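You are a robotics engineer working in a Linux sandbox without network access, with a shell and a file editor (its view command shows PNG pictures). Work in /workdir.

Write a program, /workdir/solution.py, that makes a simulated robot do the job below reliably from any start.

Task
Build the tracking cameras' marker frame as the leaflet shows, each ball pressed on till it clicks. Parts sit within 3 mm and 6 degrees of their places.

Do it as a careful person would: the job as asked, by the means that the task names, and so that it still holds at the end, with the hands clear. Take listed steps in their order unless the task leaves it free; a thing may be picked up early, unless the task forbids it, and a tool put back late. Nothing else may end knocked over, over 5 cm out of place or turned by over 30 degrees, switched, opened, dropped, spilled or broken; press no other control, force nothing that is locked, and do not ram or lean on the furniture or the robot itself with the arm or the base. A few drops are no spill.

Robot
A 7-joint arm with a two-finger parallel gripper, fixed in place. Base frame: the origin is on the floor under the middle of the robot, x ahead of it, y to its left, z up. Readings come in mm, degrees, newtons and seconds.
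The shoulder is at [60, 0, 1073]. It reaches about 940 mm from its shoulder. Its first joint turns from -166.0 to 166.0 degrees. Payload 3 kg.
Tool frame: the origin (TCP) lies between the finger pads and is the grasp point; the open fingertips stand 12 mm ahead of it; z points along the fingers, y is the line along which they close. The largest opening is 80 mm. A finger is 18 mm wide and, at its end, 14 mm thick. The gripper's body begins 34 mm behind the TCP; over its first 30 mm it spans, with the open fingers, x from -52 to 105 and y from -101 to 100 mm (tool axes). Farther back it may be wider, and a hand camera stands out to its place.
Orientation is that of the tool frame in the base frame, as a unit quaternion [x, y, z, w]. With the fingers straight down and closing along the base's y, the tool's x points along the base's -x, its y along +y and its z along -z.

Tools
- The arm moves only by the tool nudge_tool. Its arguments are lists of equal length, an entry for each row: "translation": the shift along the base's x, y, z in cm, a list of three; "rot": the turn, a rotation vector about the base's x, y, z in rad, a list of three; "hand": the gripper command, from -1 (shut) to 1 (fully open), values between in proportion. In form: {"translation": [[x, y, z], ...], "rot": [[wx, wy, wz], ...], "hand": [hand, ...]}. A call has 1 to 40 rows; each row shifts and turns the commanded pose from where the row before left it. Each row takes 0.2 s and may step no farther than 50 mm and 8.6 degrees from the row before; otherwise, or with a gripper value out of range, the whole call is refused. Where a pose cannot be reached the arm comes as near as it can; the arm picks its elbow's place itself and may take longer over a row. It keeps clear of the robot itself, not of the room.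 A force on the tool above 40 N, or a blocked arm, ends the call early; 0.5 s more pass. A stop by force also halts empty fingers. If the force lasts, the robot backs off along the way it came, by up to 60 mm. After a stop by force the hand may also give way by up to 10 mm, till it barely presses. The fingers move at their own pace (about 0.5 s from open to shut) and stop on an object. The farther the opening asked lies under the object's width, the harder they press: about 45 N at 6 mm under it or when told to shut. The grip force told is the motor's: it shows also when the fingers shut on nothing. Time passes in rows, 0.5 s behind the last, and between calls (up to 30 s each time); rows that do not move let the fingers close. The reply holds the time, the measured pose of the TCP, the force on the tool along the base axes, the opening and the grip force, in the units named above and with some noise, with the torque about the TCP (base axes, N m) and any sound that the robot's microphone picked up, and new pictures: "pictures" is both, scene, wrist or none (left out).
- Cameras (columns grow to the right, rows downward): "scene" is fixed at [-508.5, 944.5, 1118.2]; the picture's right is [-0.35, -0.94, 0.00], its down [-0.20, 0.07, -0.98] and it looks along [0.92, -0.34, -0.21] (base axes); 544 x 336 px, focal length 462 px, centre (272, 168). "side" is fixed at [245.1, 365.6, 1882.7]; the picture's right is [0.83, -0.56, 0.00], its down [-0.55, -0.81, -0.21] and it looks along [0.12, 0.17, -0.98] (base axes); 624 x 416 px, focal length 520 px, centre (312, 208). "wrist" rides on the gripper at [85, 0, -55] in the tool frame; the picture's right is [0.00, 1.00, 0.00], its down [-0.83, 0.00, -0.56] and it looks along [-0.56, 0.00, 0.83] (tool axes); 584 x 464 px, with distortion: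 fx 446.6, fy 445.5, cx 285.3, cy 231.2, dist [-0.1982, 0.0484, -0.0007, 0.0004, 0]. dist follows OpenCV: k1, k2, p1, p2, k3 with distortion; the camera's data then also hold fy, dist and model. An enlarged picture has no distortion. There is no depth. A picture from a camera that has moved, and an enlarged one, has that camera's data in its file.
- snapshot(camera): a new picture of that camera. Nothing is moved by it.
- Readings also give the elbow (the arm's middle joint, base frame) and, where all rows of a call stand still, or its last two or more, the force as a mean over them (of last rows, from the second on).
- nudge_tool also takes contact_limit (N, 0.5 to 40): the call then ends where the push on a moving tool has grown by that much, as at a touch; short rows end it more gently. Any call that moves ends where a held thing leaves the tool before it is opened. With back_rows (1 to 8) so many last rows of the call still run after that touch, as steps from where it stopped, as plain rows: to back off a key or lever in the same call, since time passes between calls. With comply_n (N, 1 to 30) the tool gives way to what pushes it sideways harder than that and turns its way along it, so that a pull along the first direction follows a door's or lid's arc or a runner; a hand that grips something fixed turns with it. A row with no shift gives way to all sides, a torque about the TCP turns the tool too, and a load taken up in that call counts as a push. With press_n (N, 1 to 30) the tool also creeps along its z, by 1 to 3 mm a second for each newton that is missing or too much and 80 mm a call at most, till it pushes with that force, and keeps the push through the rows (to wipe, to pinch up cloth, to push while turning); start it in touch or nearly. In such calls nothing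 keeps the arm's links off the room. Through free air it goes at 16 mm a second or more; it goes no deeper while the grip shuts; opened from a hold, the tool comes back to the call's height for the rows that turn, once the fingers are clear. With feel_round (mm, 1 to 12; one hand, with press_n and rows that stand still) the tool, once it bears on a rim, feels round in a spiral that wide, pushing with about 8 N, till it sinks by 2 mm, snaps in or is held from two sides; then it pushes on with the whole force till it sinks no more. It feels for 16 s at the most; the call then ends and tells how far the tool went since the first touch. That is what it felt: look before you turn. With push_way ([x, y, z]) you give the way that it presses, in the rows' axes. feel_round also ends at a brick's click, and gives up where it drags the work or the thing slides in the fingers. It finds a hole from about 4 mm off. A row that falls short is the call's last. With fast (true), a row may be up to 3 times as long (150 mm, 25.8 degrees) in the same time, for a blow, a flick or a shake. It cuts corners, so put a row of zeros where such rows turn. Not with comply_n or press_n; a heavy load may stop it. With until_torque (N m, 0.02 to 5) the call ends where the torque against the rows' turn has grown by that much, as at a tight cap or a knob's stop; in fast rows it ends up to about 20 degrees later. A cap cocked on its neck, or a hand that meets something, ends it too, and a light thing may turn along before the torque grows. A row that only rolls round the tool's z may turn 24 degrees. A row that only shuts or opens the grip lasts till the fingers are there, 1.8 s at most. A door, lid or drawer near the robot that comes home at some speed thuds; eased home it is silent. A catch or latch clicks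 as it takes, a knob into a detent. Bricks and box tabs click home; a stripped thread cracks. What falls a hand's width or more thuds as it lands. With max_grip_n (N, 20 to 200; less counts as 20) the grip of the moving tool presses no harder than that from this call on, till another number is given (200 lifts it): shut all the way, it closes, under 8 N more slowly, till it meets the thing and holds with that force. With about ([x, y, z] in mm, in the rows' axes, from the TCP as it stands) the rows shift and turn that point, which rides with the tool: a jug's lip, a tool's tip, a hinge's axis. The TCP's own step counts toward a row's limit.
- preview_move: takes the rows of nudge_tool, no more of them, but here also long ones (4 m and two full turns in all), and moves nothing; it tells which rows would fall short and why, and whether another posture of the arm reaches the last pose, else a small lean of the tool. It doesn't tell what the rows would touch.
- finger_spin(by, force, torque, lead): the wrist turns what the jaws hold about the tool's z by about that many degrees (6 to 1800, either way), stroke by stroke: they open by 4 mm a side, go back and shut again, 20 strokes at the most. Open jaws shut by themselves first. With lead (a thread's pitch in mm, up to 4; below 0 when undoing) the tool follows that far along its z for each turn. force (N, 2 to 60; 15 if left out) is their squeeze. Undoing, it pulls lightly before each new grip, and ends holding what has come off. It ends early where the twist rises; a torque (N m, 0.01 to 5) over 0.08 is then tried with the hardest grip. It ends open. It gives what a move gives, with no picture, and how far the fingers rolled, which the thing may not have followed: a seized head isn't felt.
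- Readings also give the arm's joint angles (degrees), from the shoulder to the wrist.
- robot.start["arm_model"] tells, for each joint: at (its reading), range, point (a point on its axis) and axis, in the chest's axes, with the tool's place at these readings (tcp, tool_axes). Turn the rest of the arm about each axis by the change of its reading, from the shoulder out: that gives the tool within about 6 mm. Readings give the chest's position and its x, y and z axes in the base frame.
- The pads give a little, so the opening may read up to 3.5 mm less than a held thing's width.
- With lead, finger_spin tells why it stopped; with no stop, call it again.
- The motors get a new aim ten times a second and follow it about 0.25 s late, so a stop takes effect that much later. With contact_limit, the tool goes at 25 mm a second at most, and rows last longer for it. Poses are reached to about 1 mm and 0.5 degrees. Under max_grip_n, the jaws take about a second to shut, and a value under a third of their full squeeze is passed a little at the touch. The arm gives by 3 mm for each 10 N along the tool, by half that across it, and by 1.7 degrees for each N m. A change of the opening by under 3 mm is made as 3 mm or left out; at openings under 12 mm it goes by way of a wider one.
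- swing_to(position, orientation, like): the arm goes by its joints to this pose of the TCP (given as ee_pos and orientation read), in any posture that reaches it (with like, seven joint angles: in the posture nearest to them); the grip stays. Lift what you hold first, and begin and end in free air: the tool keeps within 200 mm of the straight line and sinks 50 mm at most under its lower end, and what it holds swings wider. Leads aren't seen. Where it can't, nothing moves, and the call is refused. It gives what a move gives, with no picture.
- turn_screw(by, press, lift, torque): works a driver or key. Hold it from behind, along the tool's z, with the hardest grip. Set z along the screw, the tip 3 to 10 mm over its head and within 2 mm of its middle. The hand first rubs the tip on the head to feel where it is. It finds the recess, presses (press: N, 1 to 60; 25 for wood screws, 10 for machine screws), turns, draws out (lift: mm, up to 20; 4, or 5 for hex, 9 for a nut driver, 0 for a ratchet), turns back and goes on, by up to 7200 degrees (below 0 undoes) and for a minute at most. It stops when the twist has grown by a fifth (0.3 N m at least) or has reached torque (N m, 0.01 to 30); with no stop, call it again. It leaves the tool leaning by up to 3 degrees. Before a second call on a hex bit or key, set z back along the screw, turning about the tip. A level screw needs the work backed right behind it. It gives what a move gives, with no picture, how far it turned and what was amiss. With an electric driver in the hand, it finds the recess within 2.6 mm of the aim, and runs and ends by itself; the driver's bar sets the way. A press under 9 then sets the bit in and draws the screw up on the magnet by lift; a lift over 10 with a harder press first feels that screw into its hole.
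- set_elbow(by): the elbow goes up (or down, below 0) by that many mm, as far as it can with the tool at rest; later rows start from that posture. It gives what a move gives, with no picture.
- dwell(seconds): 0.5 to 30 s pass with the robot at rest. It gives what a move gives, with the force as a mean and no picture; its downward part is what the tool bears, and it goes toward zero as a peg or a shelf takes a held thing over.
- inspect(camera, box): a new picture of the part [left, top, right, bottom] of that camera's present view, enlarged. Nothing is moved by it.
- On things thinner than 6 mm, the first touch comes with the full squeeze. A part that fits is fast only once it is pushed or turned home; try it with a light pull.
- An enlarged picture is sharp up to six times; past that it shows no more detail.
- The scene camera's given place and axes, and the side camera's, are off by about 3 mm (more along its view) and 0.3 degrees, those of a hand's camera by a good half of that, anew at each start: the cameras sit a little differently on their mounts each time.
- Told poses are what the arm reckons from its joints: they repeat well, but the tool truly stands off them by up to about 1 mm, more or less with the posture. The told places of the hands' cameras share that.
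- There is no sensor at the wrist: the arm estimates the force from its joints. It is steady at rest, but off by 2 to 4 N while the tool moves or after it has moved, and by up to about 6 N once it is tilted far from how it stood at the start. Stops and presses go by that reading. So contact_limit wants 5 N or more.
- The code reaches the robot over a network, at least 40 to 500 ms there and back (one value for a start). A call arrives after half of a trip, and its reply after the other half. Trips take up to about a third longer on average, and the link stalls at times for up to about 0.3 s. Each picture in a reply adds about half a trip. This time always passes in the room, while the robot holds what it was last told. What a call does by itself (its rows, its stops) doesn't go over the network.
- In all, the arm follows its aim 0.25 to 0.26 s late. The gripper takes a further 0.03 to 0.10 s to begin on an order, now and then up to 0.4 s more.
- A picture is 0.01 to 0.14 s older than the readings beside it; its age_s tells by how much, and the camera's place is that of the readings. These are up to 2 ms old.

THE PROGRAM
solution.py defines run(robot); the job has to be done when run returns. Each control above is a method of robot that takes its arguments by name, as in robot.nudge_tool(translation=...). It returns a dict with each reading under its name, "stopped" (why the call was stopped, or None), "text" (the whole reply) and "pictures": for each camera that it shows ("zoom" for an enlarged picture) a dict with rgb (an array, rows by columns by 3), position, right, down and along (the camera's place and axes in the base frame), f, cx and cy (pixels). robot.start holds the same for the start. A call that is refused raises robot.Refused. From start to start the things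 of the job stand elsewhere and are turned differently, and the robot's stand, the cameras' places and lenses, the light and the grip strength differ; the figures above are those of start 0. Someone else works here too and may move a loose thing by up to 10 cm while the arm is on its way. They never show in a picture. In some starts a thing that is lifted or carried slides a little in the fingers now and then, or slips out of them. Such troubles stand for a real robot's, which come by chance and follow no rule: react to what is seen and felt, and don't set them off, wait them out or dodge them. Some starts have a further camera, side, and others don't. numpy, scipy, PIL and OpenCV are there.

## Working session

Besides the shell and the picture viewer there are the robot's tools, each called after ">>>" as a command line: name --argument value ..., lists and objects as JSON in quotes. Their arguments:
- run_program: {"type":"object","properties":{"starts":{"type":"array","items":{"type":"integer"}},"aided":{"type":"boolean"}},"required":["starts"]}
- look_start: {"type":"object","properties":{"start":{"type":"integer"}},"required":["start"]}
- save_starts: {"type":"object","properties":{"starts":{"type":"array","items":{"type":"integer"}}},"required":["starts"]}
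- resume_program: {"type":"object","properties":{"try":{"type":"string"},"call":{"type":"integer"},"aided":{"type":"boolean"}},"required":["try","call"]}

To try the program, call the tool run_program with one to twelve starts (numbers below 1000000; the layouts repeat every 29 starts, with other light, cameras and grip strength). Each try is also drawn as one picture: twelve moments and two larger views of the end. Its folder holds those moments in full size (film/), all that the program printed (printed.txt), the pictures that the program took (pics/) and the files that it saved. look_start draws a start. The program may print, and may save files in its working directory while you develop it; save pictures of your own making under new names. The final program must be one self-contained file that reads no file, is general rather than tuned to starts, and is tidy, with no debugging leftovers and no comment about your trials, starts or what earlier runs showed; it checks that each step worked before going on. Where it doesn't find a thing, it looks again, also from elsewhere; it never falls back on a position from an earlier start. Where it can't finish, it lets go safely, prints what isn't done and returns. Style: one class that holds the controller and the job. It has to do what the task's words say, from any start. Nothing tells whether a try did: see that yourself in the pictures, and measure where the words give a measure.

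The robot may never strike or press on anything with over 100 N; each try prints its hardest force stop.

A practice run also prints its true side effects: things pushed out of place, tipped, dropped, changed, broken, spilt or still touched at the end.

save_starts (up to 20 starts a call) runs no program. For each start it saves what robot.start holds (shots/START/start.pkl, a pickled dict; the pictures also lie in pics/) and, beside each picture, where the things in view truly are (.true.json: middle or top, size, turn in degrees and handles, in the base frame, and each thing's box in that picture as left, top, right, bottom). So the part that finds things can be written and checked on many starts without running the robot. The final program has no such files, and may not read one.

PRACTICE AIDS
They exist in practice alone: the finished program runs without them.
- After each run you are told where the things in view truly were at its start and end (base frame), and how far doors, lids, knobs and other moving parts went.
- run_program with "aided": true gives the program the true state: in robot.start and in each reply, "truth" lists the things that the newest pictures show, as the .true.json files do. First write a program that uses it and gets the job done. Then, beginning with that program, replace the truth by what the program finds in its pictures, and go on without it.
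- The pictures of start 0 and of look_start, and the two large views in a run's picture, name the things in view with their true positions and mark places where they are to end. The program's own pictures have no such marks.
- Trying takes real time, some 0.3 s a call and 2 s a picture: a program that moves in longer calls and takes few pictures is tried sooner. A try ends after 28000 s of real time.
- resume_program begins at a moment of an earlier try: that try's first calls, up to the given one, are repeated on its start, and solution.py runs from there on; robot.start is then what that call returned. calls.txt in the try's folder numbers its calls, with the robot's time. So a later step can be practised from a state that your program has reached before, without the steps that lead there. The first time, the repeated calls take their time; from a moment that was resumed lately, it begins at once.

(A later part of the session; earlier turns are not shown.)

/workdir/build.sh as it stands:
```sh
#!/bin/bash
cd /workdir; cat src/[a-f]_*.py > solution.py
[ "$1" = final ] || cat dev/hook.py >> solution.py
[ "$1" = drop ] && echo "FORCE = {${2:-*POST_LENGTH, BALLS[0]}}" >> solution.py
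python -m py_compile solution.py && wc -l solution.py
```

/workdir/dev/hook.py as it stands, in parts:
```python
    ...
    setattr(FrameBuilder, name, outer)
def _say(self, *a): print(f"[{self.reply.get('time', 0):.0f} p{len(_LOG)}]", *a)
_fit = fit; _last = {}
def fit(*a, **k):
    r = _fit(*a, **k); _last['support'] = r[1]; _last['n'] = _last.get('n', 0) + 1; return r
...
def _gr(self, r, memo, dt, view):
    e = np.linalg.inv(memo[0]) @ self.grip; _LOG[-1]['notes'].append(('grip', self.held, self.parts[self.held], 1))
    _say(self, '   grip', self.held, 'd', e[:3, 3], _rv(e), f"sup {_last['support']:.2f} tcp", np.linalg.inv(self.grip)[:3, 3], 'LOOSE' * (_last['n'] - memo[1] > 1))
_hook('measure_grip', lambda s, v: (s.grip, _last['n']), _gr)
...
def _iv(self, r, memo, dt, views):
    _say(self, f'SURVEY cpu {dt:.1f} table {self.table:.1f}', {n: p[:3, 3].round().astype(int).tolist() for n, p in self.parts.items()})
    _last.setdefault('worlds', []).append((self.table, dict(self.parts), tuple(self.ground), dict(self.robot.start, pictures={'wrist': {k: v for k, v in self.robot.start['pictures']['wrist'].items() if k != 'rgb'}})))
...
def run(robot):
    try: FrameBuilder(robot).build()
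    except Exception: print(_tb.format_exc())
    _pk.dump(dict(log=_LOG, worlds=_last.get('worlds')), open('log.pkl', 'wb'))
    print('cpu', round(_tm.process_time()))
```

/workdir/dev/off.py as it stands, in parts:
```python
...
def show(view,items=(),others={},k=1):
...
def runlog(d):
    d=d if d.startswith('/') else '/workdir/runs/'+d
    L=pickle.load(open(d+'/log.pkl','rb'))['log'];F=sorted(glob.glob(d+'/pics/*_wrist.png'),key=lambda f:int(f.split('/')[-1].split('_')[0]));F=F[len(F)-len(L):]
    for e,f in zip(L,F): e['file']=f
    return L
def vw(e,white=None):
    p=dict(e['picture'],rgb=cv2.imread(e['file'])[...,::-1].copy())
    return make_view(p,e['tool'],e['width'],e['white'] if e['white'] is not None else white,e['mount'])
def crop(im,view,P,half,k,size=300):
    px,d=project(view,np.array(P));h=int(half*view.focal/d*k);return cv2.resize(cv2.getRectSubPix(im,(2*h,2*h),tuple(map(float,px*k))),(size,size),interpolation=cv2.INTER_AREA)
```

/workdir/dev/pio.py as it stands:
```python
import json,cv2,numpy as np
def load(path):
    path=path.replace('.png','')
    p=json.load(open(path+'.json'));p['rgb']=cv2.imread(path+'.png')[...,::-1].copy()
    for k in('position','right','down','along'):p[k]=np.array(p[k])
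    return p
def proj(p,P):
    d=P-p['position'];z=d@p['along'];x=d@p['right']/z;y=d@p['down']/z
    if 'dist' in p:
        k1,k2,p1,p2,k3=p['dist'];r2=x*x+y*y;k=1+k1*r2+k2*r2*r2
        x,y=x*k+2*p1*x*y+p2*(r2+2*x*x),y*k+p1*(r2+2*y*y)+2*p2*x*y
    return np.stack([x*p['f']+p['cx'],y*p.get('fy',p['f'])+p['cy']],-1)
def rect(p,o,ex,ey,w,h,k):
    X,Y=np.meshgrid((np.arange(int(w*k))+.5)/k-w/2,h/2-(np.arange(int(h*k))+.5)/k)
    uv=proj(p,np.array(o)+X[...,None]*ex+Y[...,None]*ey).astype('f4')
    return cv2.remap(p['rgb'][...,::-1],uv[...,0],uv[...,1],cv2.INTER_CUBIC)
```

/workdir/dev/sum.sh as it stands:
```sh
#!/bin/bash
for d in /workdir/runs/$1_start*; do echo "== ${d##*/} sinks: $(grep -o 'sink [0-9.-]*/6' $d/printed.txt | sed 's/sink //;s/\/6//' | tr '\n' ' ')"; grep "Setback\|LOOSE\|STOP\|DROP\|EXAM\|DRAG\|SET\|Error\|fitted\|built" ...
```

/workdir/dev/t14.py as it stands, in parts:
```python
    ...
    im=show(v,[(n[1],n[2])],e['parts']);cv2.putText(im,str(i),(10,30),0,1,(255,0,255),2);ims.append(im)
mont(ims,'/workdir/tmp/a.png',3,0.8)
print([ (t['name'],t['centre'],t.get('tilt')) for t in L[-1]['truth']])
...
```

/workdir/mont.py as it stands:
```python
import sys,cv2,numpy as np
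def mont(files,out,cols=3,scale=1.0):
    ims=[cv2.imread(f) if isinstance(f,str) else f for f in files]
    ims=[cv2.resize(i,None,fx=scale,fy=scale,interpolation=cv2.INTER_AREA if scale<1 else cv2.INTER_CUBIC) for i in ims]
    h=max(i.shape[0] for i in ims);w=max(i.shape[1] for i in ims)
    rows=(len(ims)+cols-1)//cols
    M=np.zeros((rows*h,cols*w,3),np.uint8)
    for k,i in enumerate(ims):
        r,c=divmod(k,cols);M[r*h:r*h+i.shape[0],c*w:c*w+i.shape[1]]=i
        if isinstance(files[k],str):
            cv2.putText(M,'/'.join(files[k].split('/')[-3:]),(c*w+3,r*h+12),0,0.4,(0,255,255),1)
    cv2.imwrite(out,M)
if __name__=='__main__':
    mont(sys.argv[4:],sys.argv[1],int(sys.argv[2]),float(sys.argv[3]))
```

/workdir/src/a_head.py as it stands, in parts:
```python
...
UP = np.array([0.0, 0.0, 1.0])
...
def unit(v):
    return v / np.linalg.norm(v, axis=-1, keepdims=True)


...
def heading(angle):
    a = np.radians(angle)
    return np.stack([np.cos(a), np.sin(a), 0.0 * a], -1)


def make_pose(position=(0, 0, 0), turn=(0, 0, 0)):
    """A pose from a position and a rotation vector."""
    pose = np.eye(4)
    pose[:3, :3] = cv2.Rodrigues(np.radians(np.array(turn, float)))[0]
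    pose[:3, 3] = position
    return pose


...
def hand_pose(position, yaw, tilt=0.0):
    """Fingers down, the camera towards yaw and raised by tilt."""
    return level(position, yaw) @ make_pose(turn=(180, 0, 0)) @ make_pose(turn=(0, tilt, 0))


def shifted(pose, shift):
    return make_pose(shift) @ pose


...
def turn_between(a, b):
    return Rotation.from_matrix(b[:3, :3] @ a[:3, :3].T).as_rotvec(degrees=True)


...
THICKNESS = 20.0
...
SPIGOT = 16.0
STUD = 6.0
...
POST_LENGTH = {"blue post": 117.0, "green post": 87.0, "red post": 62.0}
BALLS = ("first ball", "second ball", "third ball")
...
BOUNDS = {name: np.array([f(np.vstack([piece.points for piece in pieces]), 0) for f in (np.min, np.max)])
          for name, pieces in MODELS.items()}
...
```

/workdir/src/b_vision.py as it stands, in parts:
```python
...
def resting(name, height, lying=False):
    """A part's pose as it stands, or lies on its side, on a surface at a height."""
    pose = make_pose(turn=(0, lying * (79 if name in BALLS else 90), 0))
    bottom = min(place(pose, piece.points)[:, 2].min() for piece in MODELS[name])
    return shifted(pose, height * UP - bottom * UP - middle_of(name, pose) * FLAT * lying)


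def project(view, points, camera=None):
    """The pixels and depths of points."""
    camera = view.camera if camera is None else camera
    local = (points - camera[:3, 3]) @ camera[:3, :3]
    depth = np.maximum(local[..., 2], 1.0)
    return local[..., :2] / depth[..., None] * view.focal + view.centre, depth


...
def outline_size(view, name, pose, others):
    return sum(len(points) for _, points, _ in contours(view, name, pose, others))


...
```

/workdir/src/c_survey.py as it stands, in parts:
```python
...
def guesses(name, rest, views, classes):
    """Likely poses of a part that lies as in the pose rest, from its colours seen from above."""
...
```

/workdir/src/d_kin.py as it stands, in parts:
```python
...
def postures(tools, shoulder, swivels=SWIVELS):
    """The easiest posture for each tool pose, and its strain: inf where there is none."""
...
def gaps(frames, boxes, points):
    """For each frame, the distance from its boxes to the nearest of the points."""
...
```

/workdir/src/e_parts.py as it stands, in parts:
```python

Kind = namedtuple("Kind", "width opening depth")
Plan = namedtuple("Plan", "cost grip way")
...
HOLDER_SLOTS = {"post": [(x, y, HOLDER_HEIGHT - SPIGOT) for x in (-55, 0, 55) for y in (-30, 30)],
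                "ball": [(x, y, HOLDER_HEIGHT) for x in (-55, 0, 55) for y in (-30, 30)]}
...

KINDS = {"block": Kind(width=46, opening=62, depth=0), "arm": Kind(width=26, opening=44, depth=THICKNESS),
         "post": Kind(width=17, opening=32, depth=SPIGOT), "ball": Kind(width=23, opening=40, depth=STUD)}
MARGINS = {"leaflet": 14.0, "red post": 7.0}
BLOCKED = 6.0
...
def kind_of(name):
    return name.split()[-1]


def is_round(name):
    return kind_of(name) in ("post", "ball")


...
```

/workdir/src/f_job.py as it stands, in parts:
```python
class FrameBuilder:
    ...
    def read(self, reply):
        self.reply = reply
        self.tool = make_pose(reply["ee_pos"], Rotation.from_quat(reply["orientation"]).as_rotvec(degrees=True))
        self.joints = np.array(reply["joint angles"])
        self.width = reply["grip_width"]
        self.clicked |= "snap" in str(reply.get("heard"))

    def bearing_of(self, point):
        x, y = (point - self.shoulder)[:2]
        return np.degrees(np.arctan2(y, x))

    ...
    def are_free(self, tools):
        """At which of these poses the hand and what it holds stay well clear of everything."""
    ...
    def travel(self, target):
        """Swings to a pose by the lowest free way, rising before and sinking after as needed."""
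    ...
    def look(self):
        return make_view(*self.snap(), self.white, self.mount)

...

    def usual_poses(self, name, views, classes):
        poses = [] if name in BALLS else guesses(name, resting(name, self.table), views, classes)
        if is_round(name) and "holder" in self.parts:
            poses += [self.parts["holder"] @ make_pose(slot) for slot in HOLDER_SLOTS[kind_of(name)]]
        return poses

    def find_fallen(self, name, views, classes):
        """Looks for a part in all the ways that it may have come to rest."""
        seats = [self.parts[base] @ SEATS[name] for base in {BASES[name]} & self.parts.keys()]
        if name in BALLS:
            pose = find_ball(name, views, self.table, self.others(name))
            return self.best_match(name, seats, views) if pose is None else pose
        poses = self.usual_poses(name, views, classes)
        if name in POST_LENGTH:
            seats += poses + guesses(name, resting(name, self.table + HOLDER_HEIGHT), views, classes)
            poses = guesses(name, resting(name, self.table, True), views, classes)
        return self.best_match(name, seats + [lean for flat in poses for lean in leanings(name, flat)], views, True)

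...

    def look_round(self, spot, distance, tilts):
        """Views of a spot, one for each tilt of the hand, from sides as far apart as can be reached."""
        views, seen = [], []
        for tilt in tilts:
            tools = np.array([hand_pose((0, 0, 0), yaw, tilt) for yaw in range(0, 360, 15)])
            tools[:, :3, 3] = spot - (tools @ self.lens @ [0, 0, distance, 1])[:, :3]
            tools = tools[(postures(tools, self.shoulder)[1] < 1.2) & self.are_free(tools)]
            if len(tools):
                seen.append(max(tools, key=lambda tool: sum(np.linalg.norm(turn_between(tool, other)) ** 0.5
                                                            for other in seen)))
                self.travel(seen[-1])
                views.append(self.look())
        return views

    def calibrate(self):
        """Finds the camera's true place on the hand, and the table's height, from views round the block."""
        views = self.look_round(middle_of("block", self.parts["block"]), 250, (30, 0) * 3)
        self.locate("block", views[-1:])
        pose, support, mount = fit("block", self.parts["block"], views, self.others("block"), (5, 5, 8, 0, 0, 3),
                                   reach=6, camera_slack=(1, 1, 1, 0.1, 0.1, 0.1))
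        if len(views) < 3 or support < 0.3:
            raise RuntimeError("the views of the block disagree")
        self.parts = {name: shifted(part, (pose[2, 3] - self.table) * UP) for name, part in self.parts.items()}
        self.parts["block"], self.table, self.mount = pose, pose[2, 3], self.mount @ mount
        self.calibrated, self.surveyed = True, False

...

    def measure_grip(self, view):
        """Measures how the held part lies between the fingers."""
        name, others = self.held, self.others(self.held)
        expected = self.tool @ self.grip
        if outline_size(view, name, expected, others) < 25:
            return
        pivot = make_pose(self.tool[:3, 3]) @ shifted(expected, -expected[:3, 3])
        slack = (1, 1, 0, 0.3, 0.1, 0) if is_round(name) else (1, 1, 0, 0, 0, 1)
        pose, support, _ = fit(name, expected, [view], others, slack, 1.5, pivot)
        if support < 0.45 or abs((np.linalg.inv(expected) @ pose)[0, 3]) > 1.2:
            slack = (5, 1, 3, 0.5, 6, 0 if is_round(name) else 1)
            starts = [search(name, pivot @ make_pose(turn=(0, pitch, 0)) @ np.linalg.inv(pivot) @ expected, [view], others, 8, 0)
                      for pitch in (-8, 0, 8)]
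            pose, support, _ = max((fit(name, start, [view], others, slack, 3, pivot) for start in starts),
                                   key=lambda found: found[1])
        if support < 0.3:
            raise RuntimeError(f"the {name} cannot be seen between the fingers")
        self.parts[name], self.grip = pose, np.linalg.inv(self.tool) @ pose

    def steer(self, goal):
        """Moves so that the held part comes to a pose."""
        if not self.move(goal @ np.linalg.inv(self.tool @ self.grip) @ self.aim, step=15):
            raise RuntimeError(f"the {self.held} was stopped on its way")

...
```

```bash
cd /workdir && python - <<'E'
import re
p='src/f_job.py';s=open(p).read()
old=s[s.index('    def measure_grip(self, view):'):s.index('    def steer(self, goal):')]
new='''    def measure_grip(self, view):
        """Measures how the held part lies between the fingers, where it may have slid down or tipped."""
        name, others = self.held, self.others(self.held)
        expected = self.tool @ self.grip
        if outline_size(view, name, expected, others) < 25:
            return
        pivot = make_pose(self.tool[:3, 3]) @ shifted(expected, -expected[:3, 3])
        firm, loose = KINDS[kind_of(name)].slacks
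        pose, support, _ = fit(name, expected, [view], others, firm, 1.5, pivot)
        if support < 0.93 or abs((np.linalg.inv(expected) @ pose)[0, 3]) > 2:
            support += 0.06 * (abs((np.linalg.inv(expected) @ pose)[0, 3]) < 2)
            for slide, pitch in lattice(range(0, 16, 3), (0,) if name in POST_LENGTH else (-8, 0, 8)):
                start = pivot @ make_pose(-slide * UP, (0, pitch, 0)) @ np.linalg.inv(pivot) @ expected
                slid, share, _ = fit(name, start, [view], others, loose, 2.5, pivot)
                if share > support:
                    pose, support = slid, share
        if support < 0.4:
            raise RuntimeError(f"the {name} cannot be seen between the fingers")
        self.parts[name], self.grip = pose, np.linalg.inv(self.tool) @ pose

'''
s=s.replace(old,new)
old=s[s.index('    def look_round(self'):s.index('    def calibrate(self')]
new='''    def look_round(self, spot, distance, tilts):
        """Views of a spot, one for each tilt of the hand, from sides as far apart as can be reached."""
        views, seen = [], []
        inward = -heading(self.bearing_of(spot))
        for tilt in tilts:
            tools = np.array([hand_pose((0, 0, 0), yaw, tilt) for yaw in range(0, 360, 15)])
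            tools[:, :3, 3] = spot - (tools @ self.lens @ [0, 0, distance, 1])[:, :3]
            tools = np.concatenate([shifted(tools, pull * inward) for pull in (0, 30, 60)])
            pulls = np.repeat([0, 1, 2], len(tools) // 3)
            apart = [sum(np.linalg.norm(turn_between(tool, other)) ** 0.5 for other in seen) for tool in tools]
            merits = np.where((postures(tools, self.shoulder)[1] < 1.2) & self.are_free(tools), apart - 4 * pulls, -np.inf)
            if np.isfinite(merits.max()):
                seen.append(tools[np.argmax(merits)])
                self.travel(seen[-1])
                views.append(self.look())
        return views

'''
s=s.replace(old,new)
old=s[s.index('    def usual_poses(self'):s.index('    def find_fallen(self')]
new='''    def usual_poses(self, name, views, classes):
        poses = [] if name in BALLS else guesses(name, resting(name, self.table), views, classes)
        if is_round(name) and "holder" in self.parts:
            holder = self.parts["holder"]
            poses = [pose for pose in poses if gaps(holder[None], BOUNDS["holder"][None], pose[None, :3, 3])[0] > 5]
            poses += [holder @ make_pose(slot) for slot in HOLDER_SLOTS[kind_of(name)]]
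        return poses

'''
s=s.replace(old,new)
open(p,'w').write(s)
p='src/e_parts.py';s=open(p).read()
s=s.replace('''Kind = namedtuple("Kind", "width opening depth")''','''Kind = namedtuple("Kind", "width opening depth slacks")''')
old=s[s.index('KINDS = {'):s.index('MARGINS =')]
new='''# The slacks tell how far a part may be off in the fingers: when firmly held, and once it has slid.
KINDS = {"block": Kind(width=46, opening=62, depth=0, slacks=None),
         "arm": Kind(width=26, opening=44, depth=THICKNESS, slacks=((1, 1, 0, 0, 0, 1), (1, 1, 3, 0.5, 5, 1))),
         "post": Kind(width=17, opening=32, depth=SPIGOT, slacks=((1, 1, 0, 0.3, 0.1, 0), (0.3, 1, 3, 0.3, 0.1, 0))),
         "ball": Kind(width=23, opening=40, depth=STUD, slacks=((1, 1, 0, 0.3, 0.1, 0), (1, 1, 3, 0.5, 5, 0)))}
'''
s=s.replace(old,new);open(p,'w').write(s)
p='dev/hook.py';s=open(p).read()
s=s.replace('''{n: p[:3, 3].round().astype(int).tolist() for n, p in self.parts.items()})''','''' '.join(f"{n[0] + n.split()[-1][0]}{p[0, 3]:.0f},{p[1, 3]:.0f},{p[2, 3] - self.table:.0f}" for n, p in self.parts.items() if n not in self.built))''')
s=s.replace("""'LOOSE' * (_last['n'] - memo[1] > 1))""","""'LOOSE' * bool(abs(e[2, 3]) > 0.3))""")
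s=s.replace("""    print('cpu', round(_tm.process_time()))""","""    print('cpu', round(_tm.process_time()))
    import sys; sys.stdout.flush()""")
open(p,'w').write(s)
E
cat > /tmp/quiet.txt <<'E'
E
python - <<'E'
p='/workdir/dev/hook.py';s=open(p).read()
s=s.replace('''def _say(self, *a): print(f"[{self.reply.get('time', 0):.0f} p{len(_LOG)}]", *a)''','''_OUT = open('trace.txt', 'w'); _print = print
def print(*a): _print(*a); _print(*a, file=_OUT, flush=True)
def _say(self, *a): _print(f"[{self.reply.get('time', 0):.0f} p{len(_LOG)}]", *a, file=_OUT, flush=True)''')
s=s.replace("\n    import sys; sys.stdout.flush()","")
open(p,'w').write(s)
E
sed -i 's/printed.txt/trace.txt/g' dev/sum.sh; ./build.sh
```

```text
1698 solution.py
```

>>> run_program --starts '[1,10,20,5]' --aided true

```text
start 1: the program ran to its end; ended at 681 s after 505 calls; force stops 0; side effects: none; picture: runs/021_start1/film.png
truly, at the start (base frame, mm): corner block middle [473.0, 378.0, 784.0], turned 56.0 degrees; red arm middle [279.0, 519.0, 784.0], turned 147.0 degrees; green arm middle [485.0, 516.0, 784.0], turned -48.0 degrees; green post middle [689.0, 343.0, 823.0], turned -10.0 degrees; blue post middle [743.0, 334.0, 838.0], turned -10.0 degrees; red post middle [633.0, 116.0, 805.0], turned 73.0 degrees; marker ball middle [787.0, 265.0, 811.0], turned -10.0 degrees; marker ball middle [733.0, 275.0, 811.0], turned -10.0 degrees; marker ball middle [679.0, 284.0, 811.0], turned -10.0 degrees; marker holder middle [738.0, 304.0, 788.0], turned -10.0 degrees
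truly, at the end (base frame, mm): corner block middle [453.0, 359.0, 784.0], turned 44.0 degrees; red arm middle [529.0, 434.0, 784.0], turned 44.0 degrees; green arm middle [393.0, 422.0, 784.0], turned 134.0 degrees; green post middle [359.0, 457.0, 821.0], turned 104.0 degrees; blue post middle [453.0, 359.0, 836.0], turned 119.0 degrees; red post middle [578.0, 482.0, 809.0], turned -168.0 degrees; marker ball middle [359.0, 457.0, 874.0], turned -121.0 degrees; marker ball middle [453.0, 359.0, 904.0], turned -32.0 degrees; marker ball middle [578.0, 482.0, 849.0], turned 117.0 degrees; charging plug middle [594.0, 577.0, 778.0], turned 141.0 degrees; marker holder middle [738.0, 304.0, 788.0], turned -10.0 degrees; black charging lead middle [828.0, 604.0, 777.0]; leaflet middle [434.0, 824.0, 907.0], turned -60.0 degrees
Setback: the green arm has left the fingers.
Setback: the green arm has left the fingers.
The frame is built.
cpu 73

start 10: the program ran to its end; ended at 1170 s after 682 calls; force stops 0; side effects: none; picture: runs/021_start10/film.png
truly, at the start (base frame, mm): corner block middle [567.0, 37.0, 784.0], turned 56.0 degrees; red arm middle [569.0, 461.0, 784.0], turned -163.0 degrees; green arm middle [595.0, 275.0, 784.0], turned 38.0 degrees; green post middle [590.0, -152.0, 823.0], turned -99.0 degrees; blue post middle [582.0, -207.0, 838.0], turned -99.0 degrees; red post middle [826.0, -70.0, 805.0], turned 169.0 degrees; marker ball middle [514.0, -252.0, 811.0], turned -99.0 degrees; marker ball middle [522.0, -198.0, 811.0], turned -99.0 degrees; marker ball middle [531.0, -143.0, 811.0], turned -99.0 degrees; marker holder middle [552.0, -202.0, 788.0], turned -99.0 degrees
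truly, at the end (base frame, mm): corner block middle [569.0, 37.0, 784.0], turned -1.0 degrees; red arm middle [676.0, 37.0, 784.0], turned 0.0 degrees; green arm middle [571.0, 124.0, 784.0], turned 89.0 degrees; green post middle [572.0, 173.0, 821.0], turned 22.0 degrees; blue post middle [569.0, 37.0, 836.0], turned 90.0 degrees; red post middle [745.0, 37.0, 809.0], turned 64.0 degrees; marker ball middle [569.0, 37.0, 904.0], turned -91.0 degrees; marker ball middle [750.0, -115.0, 789.0], turned -107.0 degrees; marker ball middle [572.0, 173.0, 874.0], turned -17.0 degrees; marker holder middle [552.0, -202.0, 788.0], turned -99.0 degrees; charging plug middle [828.0, 137.0, 778.0], turned 96.0 degrees; black charging lead middle [1012.0, -8.0, 777.0]
Setback: the green post has left the fingers.
Setback: the green post is not where it was.
Setback: the red post is not where it was.
Setback: the third ball cannot be made out.
Setback: the third ball cannot be made out.
Setback: the third ball cannot be made out.
Setback: the third ball cannot be made out.
Setback: the third ball cannot be made out.
Setback: the third ball cannot be made out.
Setback: the third ball cannot be made out.
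Setback: the third ball cannot be made out.
Setback: the third ball cannot be made out.
Not fitted: third ball.
cpu 219

start 20: the program ran to its end; ended at 949 s after 716 calls; force stops 0; side effects: none; picture: runs/021_start20/film.png
truly, at the start (base frame, mm): corner block middle [343.0, 591.0, 784.0], turned 52.0 degrees; red arm middle [104.0, 724.0, 784.0], turned 104.0 degrees; green arm middle [276.0, 777.0, 784.0], turned 126.0 degrees; green post middle [583.0, 475.0, 823.0], turned -22.0 degrees; blue post middle [634.0, 454.0, 838.0], turned -22.0 degrees; red post middle [455.0, 624.0, 805.0], turned 180.0 degrees; marker ball middle [663.0, 378.0, 811.0], turned -22.0 degrees; marker ball middle [612.0, 399.0, 811.0], turned -22.0 degrees; marker ball middle [561.0, 419.0, 811.0], turned -22.0 degrees
truly, at the end (base frame, mm): corner block middle [307.0, 532.0, 784.0], turned 24.0 degrees; red arm middle [405.0, 577.0, 784.0], turned 25.0 degrees; green arm middle [270.0, 611.0, 784.0], turned 115.0 degrees; green post middle [250.0, 655.0, 821.0], turned 160.0 degrees; blue post middle [307.0, 533.0, 836.0], turned 145.0 degrees; red post middle [468.0, 605.0, 809.0], turned 103.0 degrees; marker ball middle [468.0, 605.0, 849.0], turned 64.0 degrees; marker ball middle [250.0, 655.0, 874.0], turned -80.0 degrees; marker ball middle [307.0, 533.0, 904.0], turned 40.0 degrees; charging plug middle [524.0, 718.0, 778.0], turned 141.0 degrees; marker holder middle [623.0, 426.0, 788.0], turned -22.0 degrees; leaflet middle [331.0, 947.0, 907.0], turned -45.0 degrees; black charging lead middle [757.0, 745.0, 777.0]
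Setback: the red post has left the fingers.
Setback: the third ball does not go into the red post.
The frame is built.
cpu 114

start 5: the program ran to its end; ended at 568 s after 428 calls; force stops 0; side effects: none; picture: runs/021_start5/film.png
truly, at the start (base frame, mm): corner block middle [360.0, 536.0, 784.0], turned -178.0 degrees; red arm middle [174.0, 768.0, 784.0], turned -152.0 degrees; green arm middle [277.0, 646.0, 784.0], turned 72.0 degrees; green post middle [495.0, 415.0, 823.0], turned -42.0 degrees; blue post middle [535.0, 378.0, 838.0], turned -42.0 degrees; red post middle [671.0, 239.0, 805.0], turned -2.0 degrees; marker ball middle [535.0, 297.0, 811.0], turned -42.0 degrees; marker ball middle [495.0, 334.0, 811.0], turned -42.0 degrees; marker ball middle [454.0, 371.0, 811.0], turned -42.0 degrees
truly, at the end (base frame, mm): corner block middle [361.0, 498.0, 784.0], turned 55.0 degrees; red arm middle [423.0, 586.0, 784.0], turned 55.0 degrees; green arm middle [289.0, 548.0, 784.0], turned 145.0 degrees; green post middle [248.0, 577.0, 821.0], turned -4.0 degrees; blue post middle [361.0, 498.0, 836.0], turned 145.0 degrees; red post middle [464.0, 643.0, 809.0], turned 38.0 degrees; marker ball middle [464.0, 643.0, 849.0], turned -35.0 degrees; marker ball middle [361.0, 498.0, 904.0], turned -35.0 degrees; marker ball middle [248.0, 577.0, 874.0], turned 39.0 degrees; charging plug middle [559.0, 683.0, 778.0], turned 141.0 degrees; leaflet middle [416.0, 928.0, 907.0], turned -30.0 degrees; marker holder middle [515.0, 356.0, 788.0], turned -42.0 degrees; black charging lead middle [792.0, 710.0, 777.0]
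Setback: the block has left the fingers.
Setback: the green arm has left the fingers.
The frame is built.
cpu 78
```

```bash
cd /workdir && dev/sum.sh 021 210 22
```

```text
== 021_start1 sinks: 7.5 7.4 6.6 7.3 6.8 5.9 7.1 5.9 
[183 p33] DROP green arm at [442.92 563.32 812.2 ] from (array([488., 515., 791.]), 180.1) ['stopped in row 1: the held thing left the tool; the commanded pose is now the measured one'] ['rise', 'move', '_follo
Setback: the green arm has left the fingers.
[222 p44] EXAM green arm [492.65 521.72 784.8 ] yaw -38 tilt 0 cpu 4 TRUE ((493.0, 522.0, 784.0), -38.0, 0)
[242 p46] DROP green arm at [419.27 497.69 810.18] from (array([495., 521., 791.]), 236.3) ['stopped in row 9: the held thing left the tool; the commanded pose is now the measured one'] ['follow_corners', '<gen
Setback: the green arm has left the fingers.
[282 p57] EXAM green arm [487.33 520.33 784.93] yaw 11 tilt 0 cpu 4 TRUE ((487.0, 520.0, 784.0), 11.0, 0)
[317 p60] SET [385.52 508.05 775.13] False
[539 p87]    grip first ball d [ 0.06 -0.17  0.86] [-0.09  0.32  0.  ] sup 0.00 tcp [ 0.09  0.64 17.8 ] LOOSE
[647 p100]    grip third ball d [ 0.1 -0.1  0.4] [0.13 1.46 0.01] sup 0.09 tcp [-0.48 -0.13 19.25] LOOSE
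The frame is built.
== 021_start10 sinks: 6.4 6.7 7.0 6.0 6.6 6.1 6.3 
[301 p45] DROP green post at [621.62  63.86 812.33] from (array([ 590., -152.,  847.]), 293.4) ['heard: thud', 'stopped in row 19: the held thing left the tool; the commanded pose is now the measured one'] ['fo
Setback: the green post has left the fingers.
[348 p56] EXAM green post [619.8    2.43 795.29] yaw 111 tilt 69 cpu 4 TRUE ((620.0, 2.0, 794.0), -14.0, 70)
Setback: the green post is not where it was.
[419 p69] EXAM green post [619.9    2.23 794.81] yaw 112 tilt 69 cpu 5 TRUE ((620.0, 2.0, 794.0), -14.0, 70)
[471 p72] SET [654.82 -55.57 774.7 ] False
[713 p99]    grip third ball d [-2.47 -0.29 -2.48] [-0.    8.46 -0.  ] sup 0.19 tcp [-1.    0.7  21.78] LOOSE
Setback: the red post is not where it was.
[741 p102] SET [ 745.34 -124.96  774.7 ] False
Setback: the third ball cannot be made out.
Setback: the third ball cannot be made out.
Setback: the third ball cannot be made out.
Setback: the third ball cannot be made out.
Setback: the third ball cannot be made out.
Setback: the third ball cannot be made out.
Setback: the third ball cannot be made out.
Setback: the third ball cannot be made out.
Setback: the third ball cannot be made out.
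Not fitted: third ball.
== 021_start20 sinks: 6.2 6.0 6.5 6.2 6.1 6.0 6.1 0.0 0.3 4.0 3.9 0.1 0.1 3.0 1.2 0.0 0.0 0.0 -0.1 1.1 6.0 
[113 p24] DROP red post at [474.35 547.81 803.16] from (array([455., 624., 817.]), 101.2) [] ['follow_corners', '<genexpr>', '_follow2', 'follow']
Setback: the red post has left the fingers.
[182 p35] DRAG green arm
[466 p71] EXAM red post [472.9  549.85 806.28] yaw -0 tilt 0 cpu 5 TRUE ((473.0, 550.0, 805.0), 32.0, 0)
Setback: the third ball does not go into the red post.
[861 p107] SET [447.76 422.72 775.49] False
[896 p118] EXAM third ball [444.72 425.89 790.97] yaw -0 tilt 0 cpu 1 TRUE ((445.0, 424.0, 789.0), -81.0, 0)
The frame is built.
== 021_start5 sinks: 6.6 6.7 6.3 6.3 6.2 6.1 6.2 6.4 
[106 p24] DROP block at [340.58 514.83 774.74] from None [] ['site_block', 'slide_block', '_follow2', 'follow']
Setback: the block has left the fingers.
[166 p36]    grip red arm d [-0.53 -0.1   1.32] [-0.02  2.39  0.16] sup 1.00 tcp [66.49 -0.62 18.38] LOOSE
[203 p40] DROP green arm at [320.63 525.67 813.61] from (array([274., 636., 791.]), 198.1) ['stopped in row 9: the held thing left the tool; the commanded pose is now the measured one'] ['follow_corners', '<gen
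Setback: the green arm has left the fingers.
[239 p51] EXAM green arm [281.94 598.14 784.51] yaw 105 tilt 0 cpu 5 TRUE ((282.0, 598.0, 784.0), 105.0, 0)
[493 p84]    grip second ball d [-0.41 -0.69 -1.6 ] [-0.01  1.87  0.  ] sup 0.05 tcp [-0.54  0.72 20.54] LOOSE
The frame is built.
```

```bash
cd /workdir && sed -n '/TAKE (.third ball/,$p' runs/021_start10/trace.txt | cut -c1-200 | head -24; echo; sed -n '/TAKE (.third ball/,$p' runs/021_start20/trace.txt | cut -c1-170 | head -34; cd dev; cat > sh.py <<'E'
from off import *
# sh.py run idx... : overlays of the notes (or of all parts with 'a')
L=runlog(sys.argv[1]);ims=[]
for a in sys.argv[2:]:
    i=int(a.rstrip('an'));e=L[i-1];v=vw(e)
    items=[] if a.endswith('n') else [(n,p) for n,p in e['parts'].items() if n!='leaflet'] if a.endswith('a') else [(x[1],x[2]) for x in e['notes']]
    im=show(v,items,e['parts']);cv2.putText(im,str(i),(10,30),0,1,(255,0,255),2);ims.append(im)
mont(ims,'/workdir/tmp/a.png',3,0.75)
E
python sh.py 021_start10 98 99 100 101 102 111a 112a 113a
```

```text
[689 p96] TAKE ('third ball',) () cost 0.7 cpu 0.0 grip [ 0.  0. 19.] tilt 10 [ 522.65 -197.02] 96 -> [744.43  38.11] 90
[694 p97]    loc third ball 1 d [-0.33  0.46 -0.03] 0.00 sup 0.96 z 21.81
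[698 p98]    loc third ball 2 d [ 0.1  -0.2   0.14] 0.00 sup 0.97 z 21.95
[701 p98]    width 22.4 F [-2.0, -2.6, 2.7] q [-25  21   1 132  15  32  46]
[712 p98]    rows True 26 z 38/121 dq [-2.  0.  2. -0. -1. -0.  1.]
[713 p99]    grip third ball d [-2.47 -0.29 -2.48] [-0.    8.46 -0.  ] sup 0.19 tcp [-1.    0.7  21.78] LOOSE
[713 p99]    loc red post 1 d [ 0.55 -0.71  0.  ] 0.00 sup 1.00 z 3.86
[715 p100]    grip third ball d [-2.3   0.01  0.16] [0.   7.18 0.  ] sup 0.19 tcp [-1.41  0.69 21.62] 
[715 p100]    loc red post 2 d [0.09 0.1  0.09] 0.00 sup 1.00 z 3.95
[718 p101]    grip third ball d [-2.41  0.01  0.17] [0.   7.47 0.  ] sup 0.24 tcp [-1.8   0.68 21.39] 
Setback: the red post is not where it was.
[723 p101] PARK ('third ball',) (np.False_,) cost 0.5 cpu 0.8 grip [ 0.  0. 19.] tilt 10 [745.34  35.04] 105 -> [ 745.34 -124.96] 90
[728 p101]    rows True 16 z 27/113 dq [-4.  0.  5.  0. -5. -1.  2.]
[730 p102]    grip third ball d [-0.   -0.02 -0.  ] [ 0. -0.  0.] sup 1.00 tcp [-1.8   0.7  21.39] 
[736 p102]    sink 4.4/12.0 lag 1.9 F [-0.8, -0.6, 4.1] drift [-0.1  0. ]
[741 p102] SET [ 745.34 -124.96  774.7 ] False
[765 p110] SURVEY cpu 2.7 table 774.7 ll743,414,0 hh552,-202,-0 bb569,37,-0 tb747,-117,1
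Setback: the third ball cannot be made out.
[803 p121] SURVEY cpu 14.6 table 774.7 ll743,417,0 hh553,-202,-1 bb569,37,-0 tb753,-117,0
Setback: the third ball cannot be made out.
[853 p132] SURVEY cpu 13.5 table 774.7 ll743,416,0 hh553,-202,-1 bb569,37,-0 tb752,-117,0
Setback: the third ball cannot be made out.
[900 p143] SURVEY cpu 12.9 table 774.7 ll743,416,0 hh552,-202,-1 bb569,38,-0 tb750,-115,0
Setback: the third ball cannot be made out.

[626 p89] TAKE ('third ball',) () cost 0.7 cpu 0.0 grip [ 0.  0. 19.] tilt 10 [663.72 378.1 ] -7 -> [468.   606.08] -65
[630 p90]    loc third ball 1 d [-0.37 -0.3   0.07] 0.00 sup 1.00 z 21.99
[634 p91]    loc third ball 2 d [0.16 0.21 0.52] 0.00 sup 0.90 z 22.51
[637 p91]    width 22.5 F [1.1, -1.1, -0.2] q [  32   44    0   94  -11   35 -131]
[646 p91]    rows True 24 z 38/121 dq [ 5.  0. -8.  0.  6. -1. -3.]
[648 p92]    grip third ball d [ 0.87 -2.25 -0.  ] [-0.06 -0.   -0.  ] sup 0.15 tcp [-0.41  1.75 18.9 ] 
[648 p92]    loc red post 1 d [-0.01  0.34 -0.01] 0.00 sup 1.00 z 3.55
[650 p93]    grip third ball d [ 0.03 -0.15  0.  ] [-0.01  0.   -0.  ] sup 0.12 tcp [-0.44  1.9  18.9 ] 
[650 p93]    loc red post 2 d [-0.13 -0.04  0.37] -0.00 sup 0.96 z 3.92
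[652 p94]    grip third ball d [ 0.   -0.02  0.  ] [-0.  0.  0.] sup 0.11 tcp [-0.44  1.92 18.9 ] 
[652 p94]    loc red post 3 d [-0.24 -0.24  0.45] -0.00 sup 1.00 z 4.37
[668 p94]    sink 0.0/6.0 lag 4.4 F [-0.8, -2.9, 8.4] drift [0.2 0.6] from [ 0.43 -0.03  0.15] [-0.06  0.01 -0.  ]
[670 p95]    grip third ball d [0.03 0.01 0.  ] [-0.  0.  0.] sup 0.12 tcp [-0.47  1.91 18.9 ] 
[670 p95]    loc red post 4 d [-0.2  -0.4   0.14] -0.00 sup 1.00 z 4.51
[678 p95]    sink 0.3/6.0 lag 2.7 F [-0.7, -0.4, 5.7] drift [0.4 0.1] from [-0.07 -0.09  0.  ] [-0.06  0.01 -0.  ]
[680 p96]    grip third ball d [0.03 0.   0.  ] [-0.  0.  0.] sup 0.17 tcp [-0.5  1.9 18.9] 
[680 p96]    loc red post 5 d [0.04 0.08 0.03] 0.00 sup 1.00 z 4.54
[694 p96]    sink 4.0/6.0 lag 2.7 F [1.5, 0.3, 6.0] drift [0.9 0.3] from [-0.18 -0.02 -0.23] [-0.07  0.01 -0.  ]
[697 p97]    grip third ball d [ 0.04 -0.    0.  ] [-0.  0. -0.] sup 0.21 tcp [-0.54  1.9  18.9 ] 
[697 p97]    loc red post 6 d [ 0.09 -0.16  0.07] 0.00 sup 1.00 z 4.61
[715 p97]    sink 3.9/6.0 lag 2.0 F [0.8, -0.2, 3.5] drift [0.6 0.4] from [ 0.23 -0.34 -0.39] [-0.07  0.01 -0.  ]
[717 p98]    grip third ball d [ 0.02 -0.03  0.  ] [-0.01  0.   -0.  ] sup 0.17 tcp [-0.56  1.93 18.9 ] 
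[717 p98]    loc red post 7 d [-0.47 -0.03 -0.18] 0.00 sup 1.00 z 4.42
[725 p98]    sink 0.1/6.0 lag 4.3 F [-0.3, -3.2, 8.5] drift [0.6 0.9] from [ 0.03 -0.04  0.38] [ 0.12  0.55 -0.08]
[727 p99]    grip third ball d [0.01 0.02 0.  ] [-0.01  0.    0.  ] sup 0.24 tcp [-0.57  1.91 18.9 ] 
[727 p99]    loc red post 8 d [ 0.47  0.62 -0.12] 0.00 sup 1.00 z 4.30
[737 p99]    sink 0.1/6.0 lag 5.6 F [-1.7, -1.6, 9.6] drift [0.6 0.4] from [-0.09  0.04  0.3 ] [0.2  0.61 0.03]
[739 p100]    grip third ball d [ 0.03 -0.01  0.  ] [-0.01  0.   -0.  ] sup 0.15 tcp [-0.6   1.91 18.9 ] 
[739 p100]    loc red post 9 d [-0.09 -0.52  0.12] 0.00 sup 1.00 z 4.42
[751 p100]    sink 3.0/6.0 lag 2.0 F [0.2, -1.9, 2.2] drift [0.2 0.3] from [-0.08 -0.09 -0.81] [-0.06  0.17 -0.09]
[753 p101]    grip third ball d [ 0.02 -0.01  0.  ] [-0.01  0.    0.  ] sup 0.24 tcp [-0.61  1.92 18.9 ] 
[753 p101]    loc red post 10 d [-0.64 -0.11 -0.08] 0.00 sup 1.00 z 4.34
[762 p101]    sink 1.2/6.0 lag 2.5 F [-2.1, -0.8, 4.4] drift [0.4 0.2] from [ 0.04 -0.04 -0.03] [-0.07  0.17  0.  ]
[764 p102]    grip third ball d [0.01 0.01 0.  ] [-0.01  0.   -0.  ] sup 0.13 tcp [-0.63  1.91 18.9 ] 
```

View /workdir/tmp/a.png

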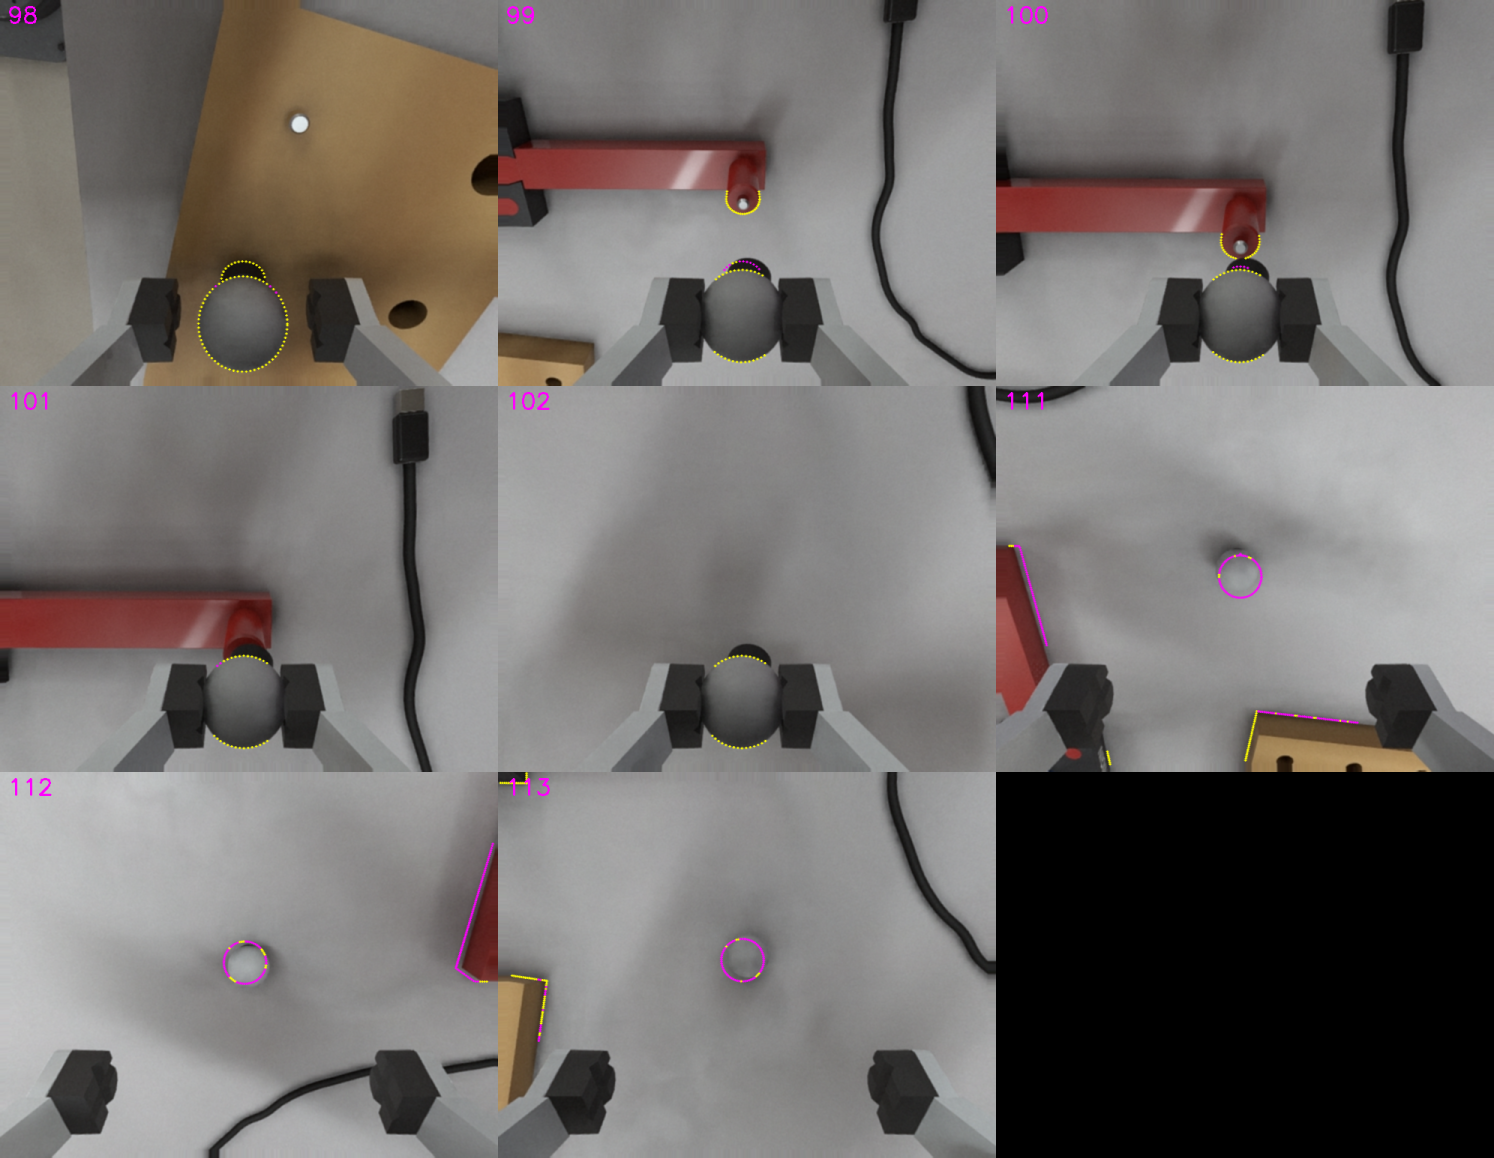

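```bash
cd /workdir/dev; cat > t16.py <<'E'
from off import *
ims=[]
for r,idx in (('021_start20',(91,92,94,96,107)),('021_start1',(86,87,100)),('021_start5',(83,84)),('021_start10',(99,102))):
    L=runlog(r)
    for i in idx:
        e=L[i-1];v=vw(e);x=[x for x in e['notes'] if 'ball' in x[1]][0]
        im=show(v,[(x[1],x[2])],e['parts'],3)
        im=crop(im,v,e['tool'][:3,3]-6*UP,27,3,380);cv2.putText(im,r[-2:]+':'+str(i),(10,30),0,0.8,(255,0,255),2);ims.append(im)
mont(ims,'/workdir/tmp/a.png',4,1)
E
python t16.py; grep -A14 "TAKE (.first ball" ../runs/021_start1/trace.txt | cut -c1-150 | grep "grip\|width\|sink\|home"; grep -A14 "TAKE (.second ball" ../runs/021_start5/trace.txt | cut -c1-150 | grep "grip\|width\|sink\|home"
```

```text
[517 p84] TAKE ('first ball',) () cost 0.6 cpu 0.0 grip [ 0.  0. 19.] tilt 10 [733.71 275.64] 155 -> [452.47 359.83] 134
[527 p86]    width 22.6 F [0.7, -0.9, 0.0] q [20 55  0 71  8 61 41]
[539 p87]    grip first ball d [ 0.06 -0.17  0.86] [-0.09  0.32  0.  ] sup 0.00 tcp [ 0.09  0.64 17.8 ] LOOSE
[541 p88]    grip first ball d [ 0.   -0.01  0.  ] [-0.02  0.   -0.  ] sup 0.13 tcp [ 0.09  0.65 17.8 ] 
[543 p89]    grip first ball d [ 0.02 -0.    0.  ] [-0.02 -0.   -0.  ] sup 0.20 tcp [ 0.07  0.65 17.8 ] 
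[556 p89]    sink 5.9/6.0 lag 2.1 F [1.8, -1.5, 5.2] drift [0.1 0.3] from [-0.18  0.02 -0.22] [-0.21  0.33 -0.2 ]
[559 p89]    home True over 0.6 [-1.2, -0.8, 13.3] snap
[564 p90] TAKE ('second ball',) () cost 0.6 cpu 0.0 grip [ 0.  0. 19.] tilt 10 [787.75 266.77] -25 -> [358.93 457.56] -136
[471 p81] TAKE ('second ball',) () cost 0.6 cpu 0.0 grip [ 0.  0. 19.] tilt 10 [454.8  370.05] 153 -> [249.18 576.22] -125
[479 p83]    width 22.6 F [-0.2, 1.1, 1.7] q [ 40  25   2 126  15  34  56]
[493 p84]    grip second ball d [-0.41 -0.69 -1.6 ] [-0.01  1.87  0.  ] sup 0.05 tcp [-0.54  0.72 20.54] LOOSE
[495 p85]    grip second ball d [ 0.01 -0.02  0.  ] [-0. -0. -0.] sup 0.15 tcp [-0.55  0.74 20.54] 
[497 p86]    grip second ball d [0. 0. 0.] [-0. -0. -0.] sup 0.13 tcp [-0.55  0.74 20.54] 
[504 p86]    sink 6.2/6.0 lag 1.3 F [1.2, -0.9, 4.2] drift [0.2 0. ] from [-0.12 -0.06  0.01] [ 0.14  0.26 -0.27]
[513 p86]    home True over -0.4 [1.0, -1.8, 21.9] snap
[518 p87] TAKE ('third ball',) () cost 0.7 cpu 0.0 grip [ 0.  0. 19.] tilt 10 [537.18 297.62] 138 -> [463.37 641.89] 145
```

View /workdir/tmp/a.png

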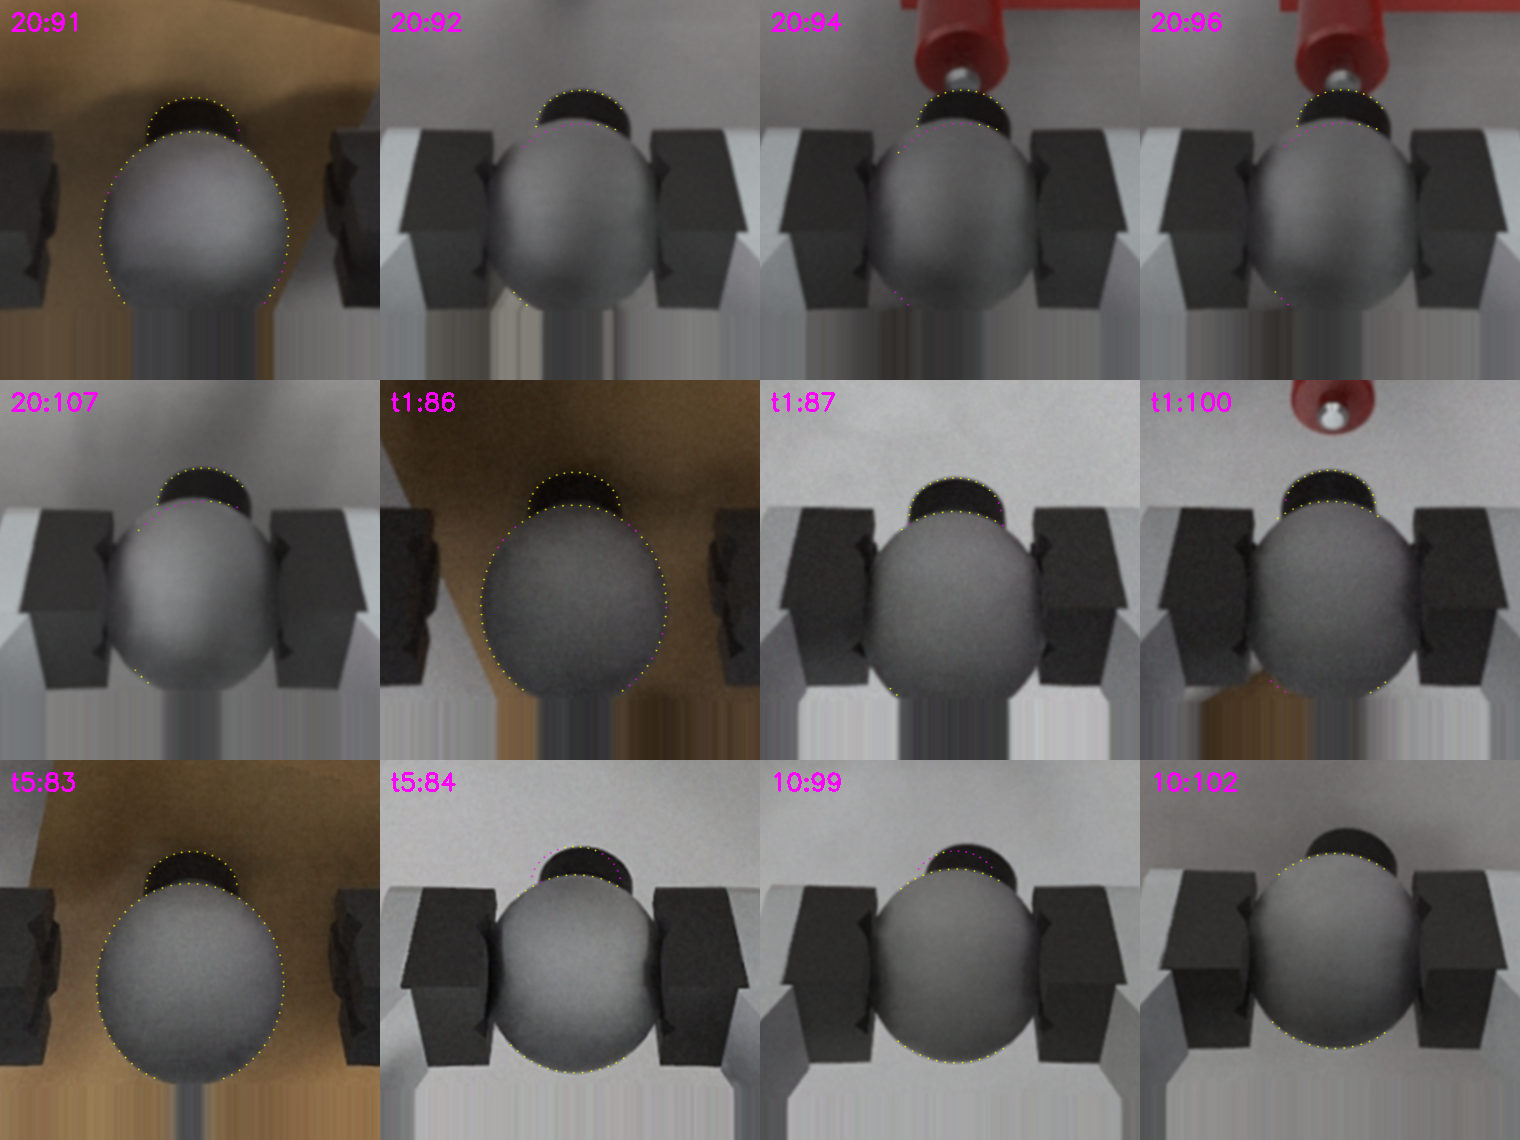

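```bash
cd /workdir/dev; cat > t17.py <<'E'
from off import *
ims=[]
for r,idx in (('021_start10',list(range(103,114))+[122,123,124]),('021_start20',range(108,121))):
    L=runlog(r)
    for i in idx:
        e=L[i-1];v=vw(e);P=np.array([750,-115,792.] if '10' in r[-2:] else [445,424,793.])
        px,d=project(v,P)
        if not(30<px[0]<630 and 30<px[1]<480): continue
        im=crop(np.clip(v.image[...,::-1]*200,0,255).astype('u1'),v,P,35,1,200)
        im=np.clip((im.astype('f4')-np.median(im))*2.5+140,0,255).astype('u1')
        ray=unit(P-v.camera[:3,3]);cv2.putText(im,f'{r[-2:]}:{i} {d:.0f} {np.degrees(np.arccos(-ray[2])):.0f}',(5,18),0,0.55,(255,0,255),2);ims.append(im)
mont(ims,'/workdir/tmp/a.png',7,1)
E
python t17.py
```

```text
(no output)
```

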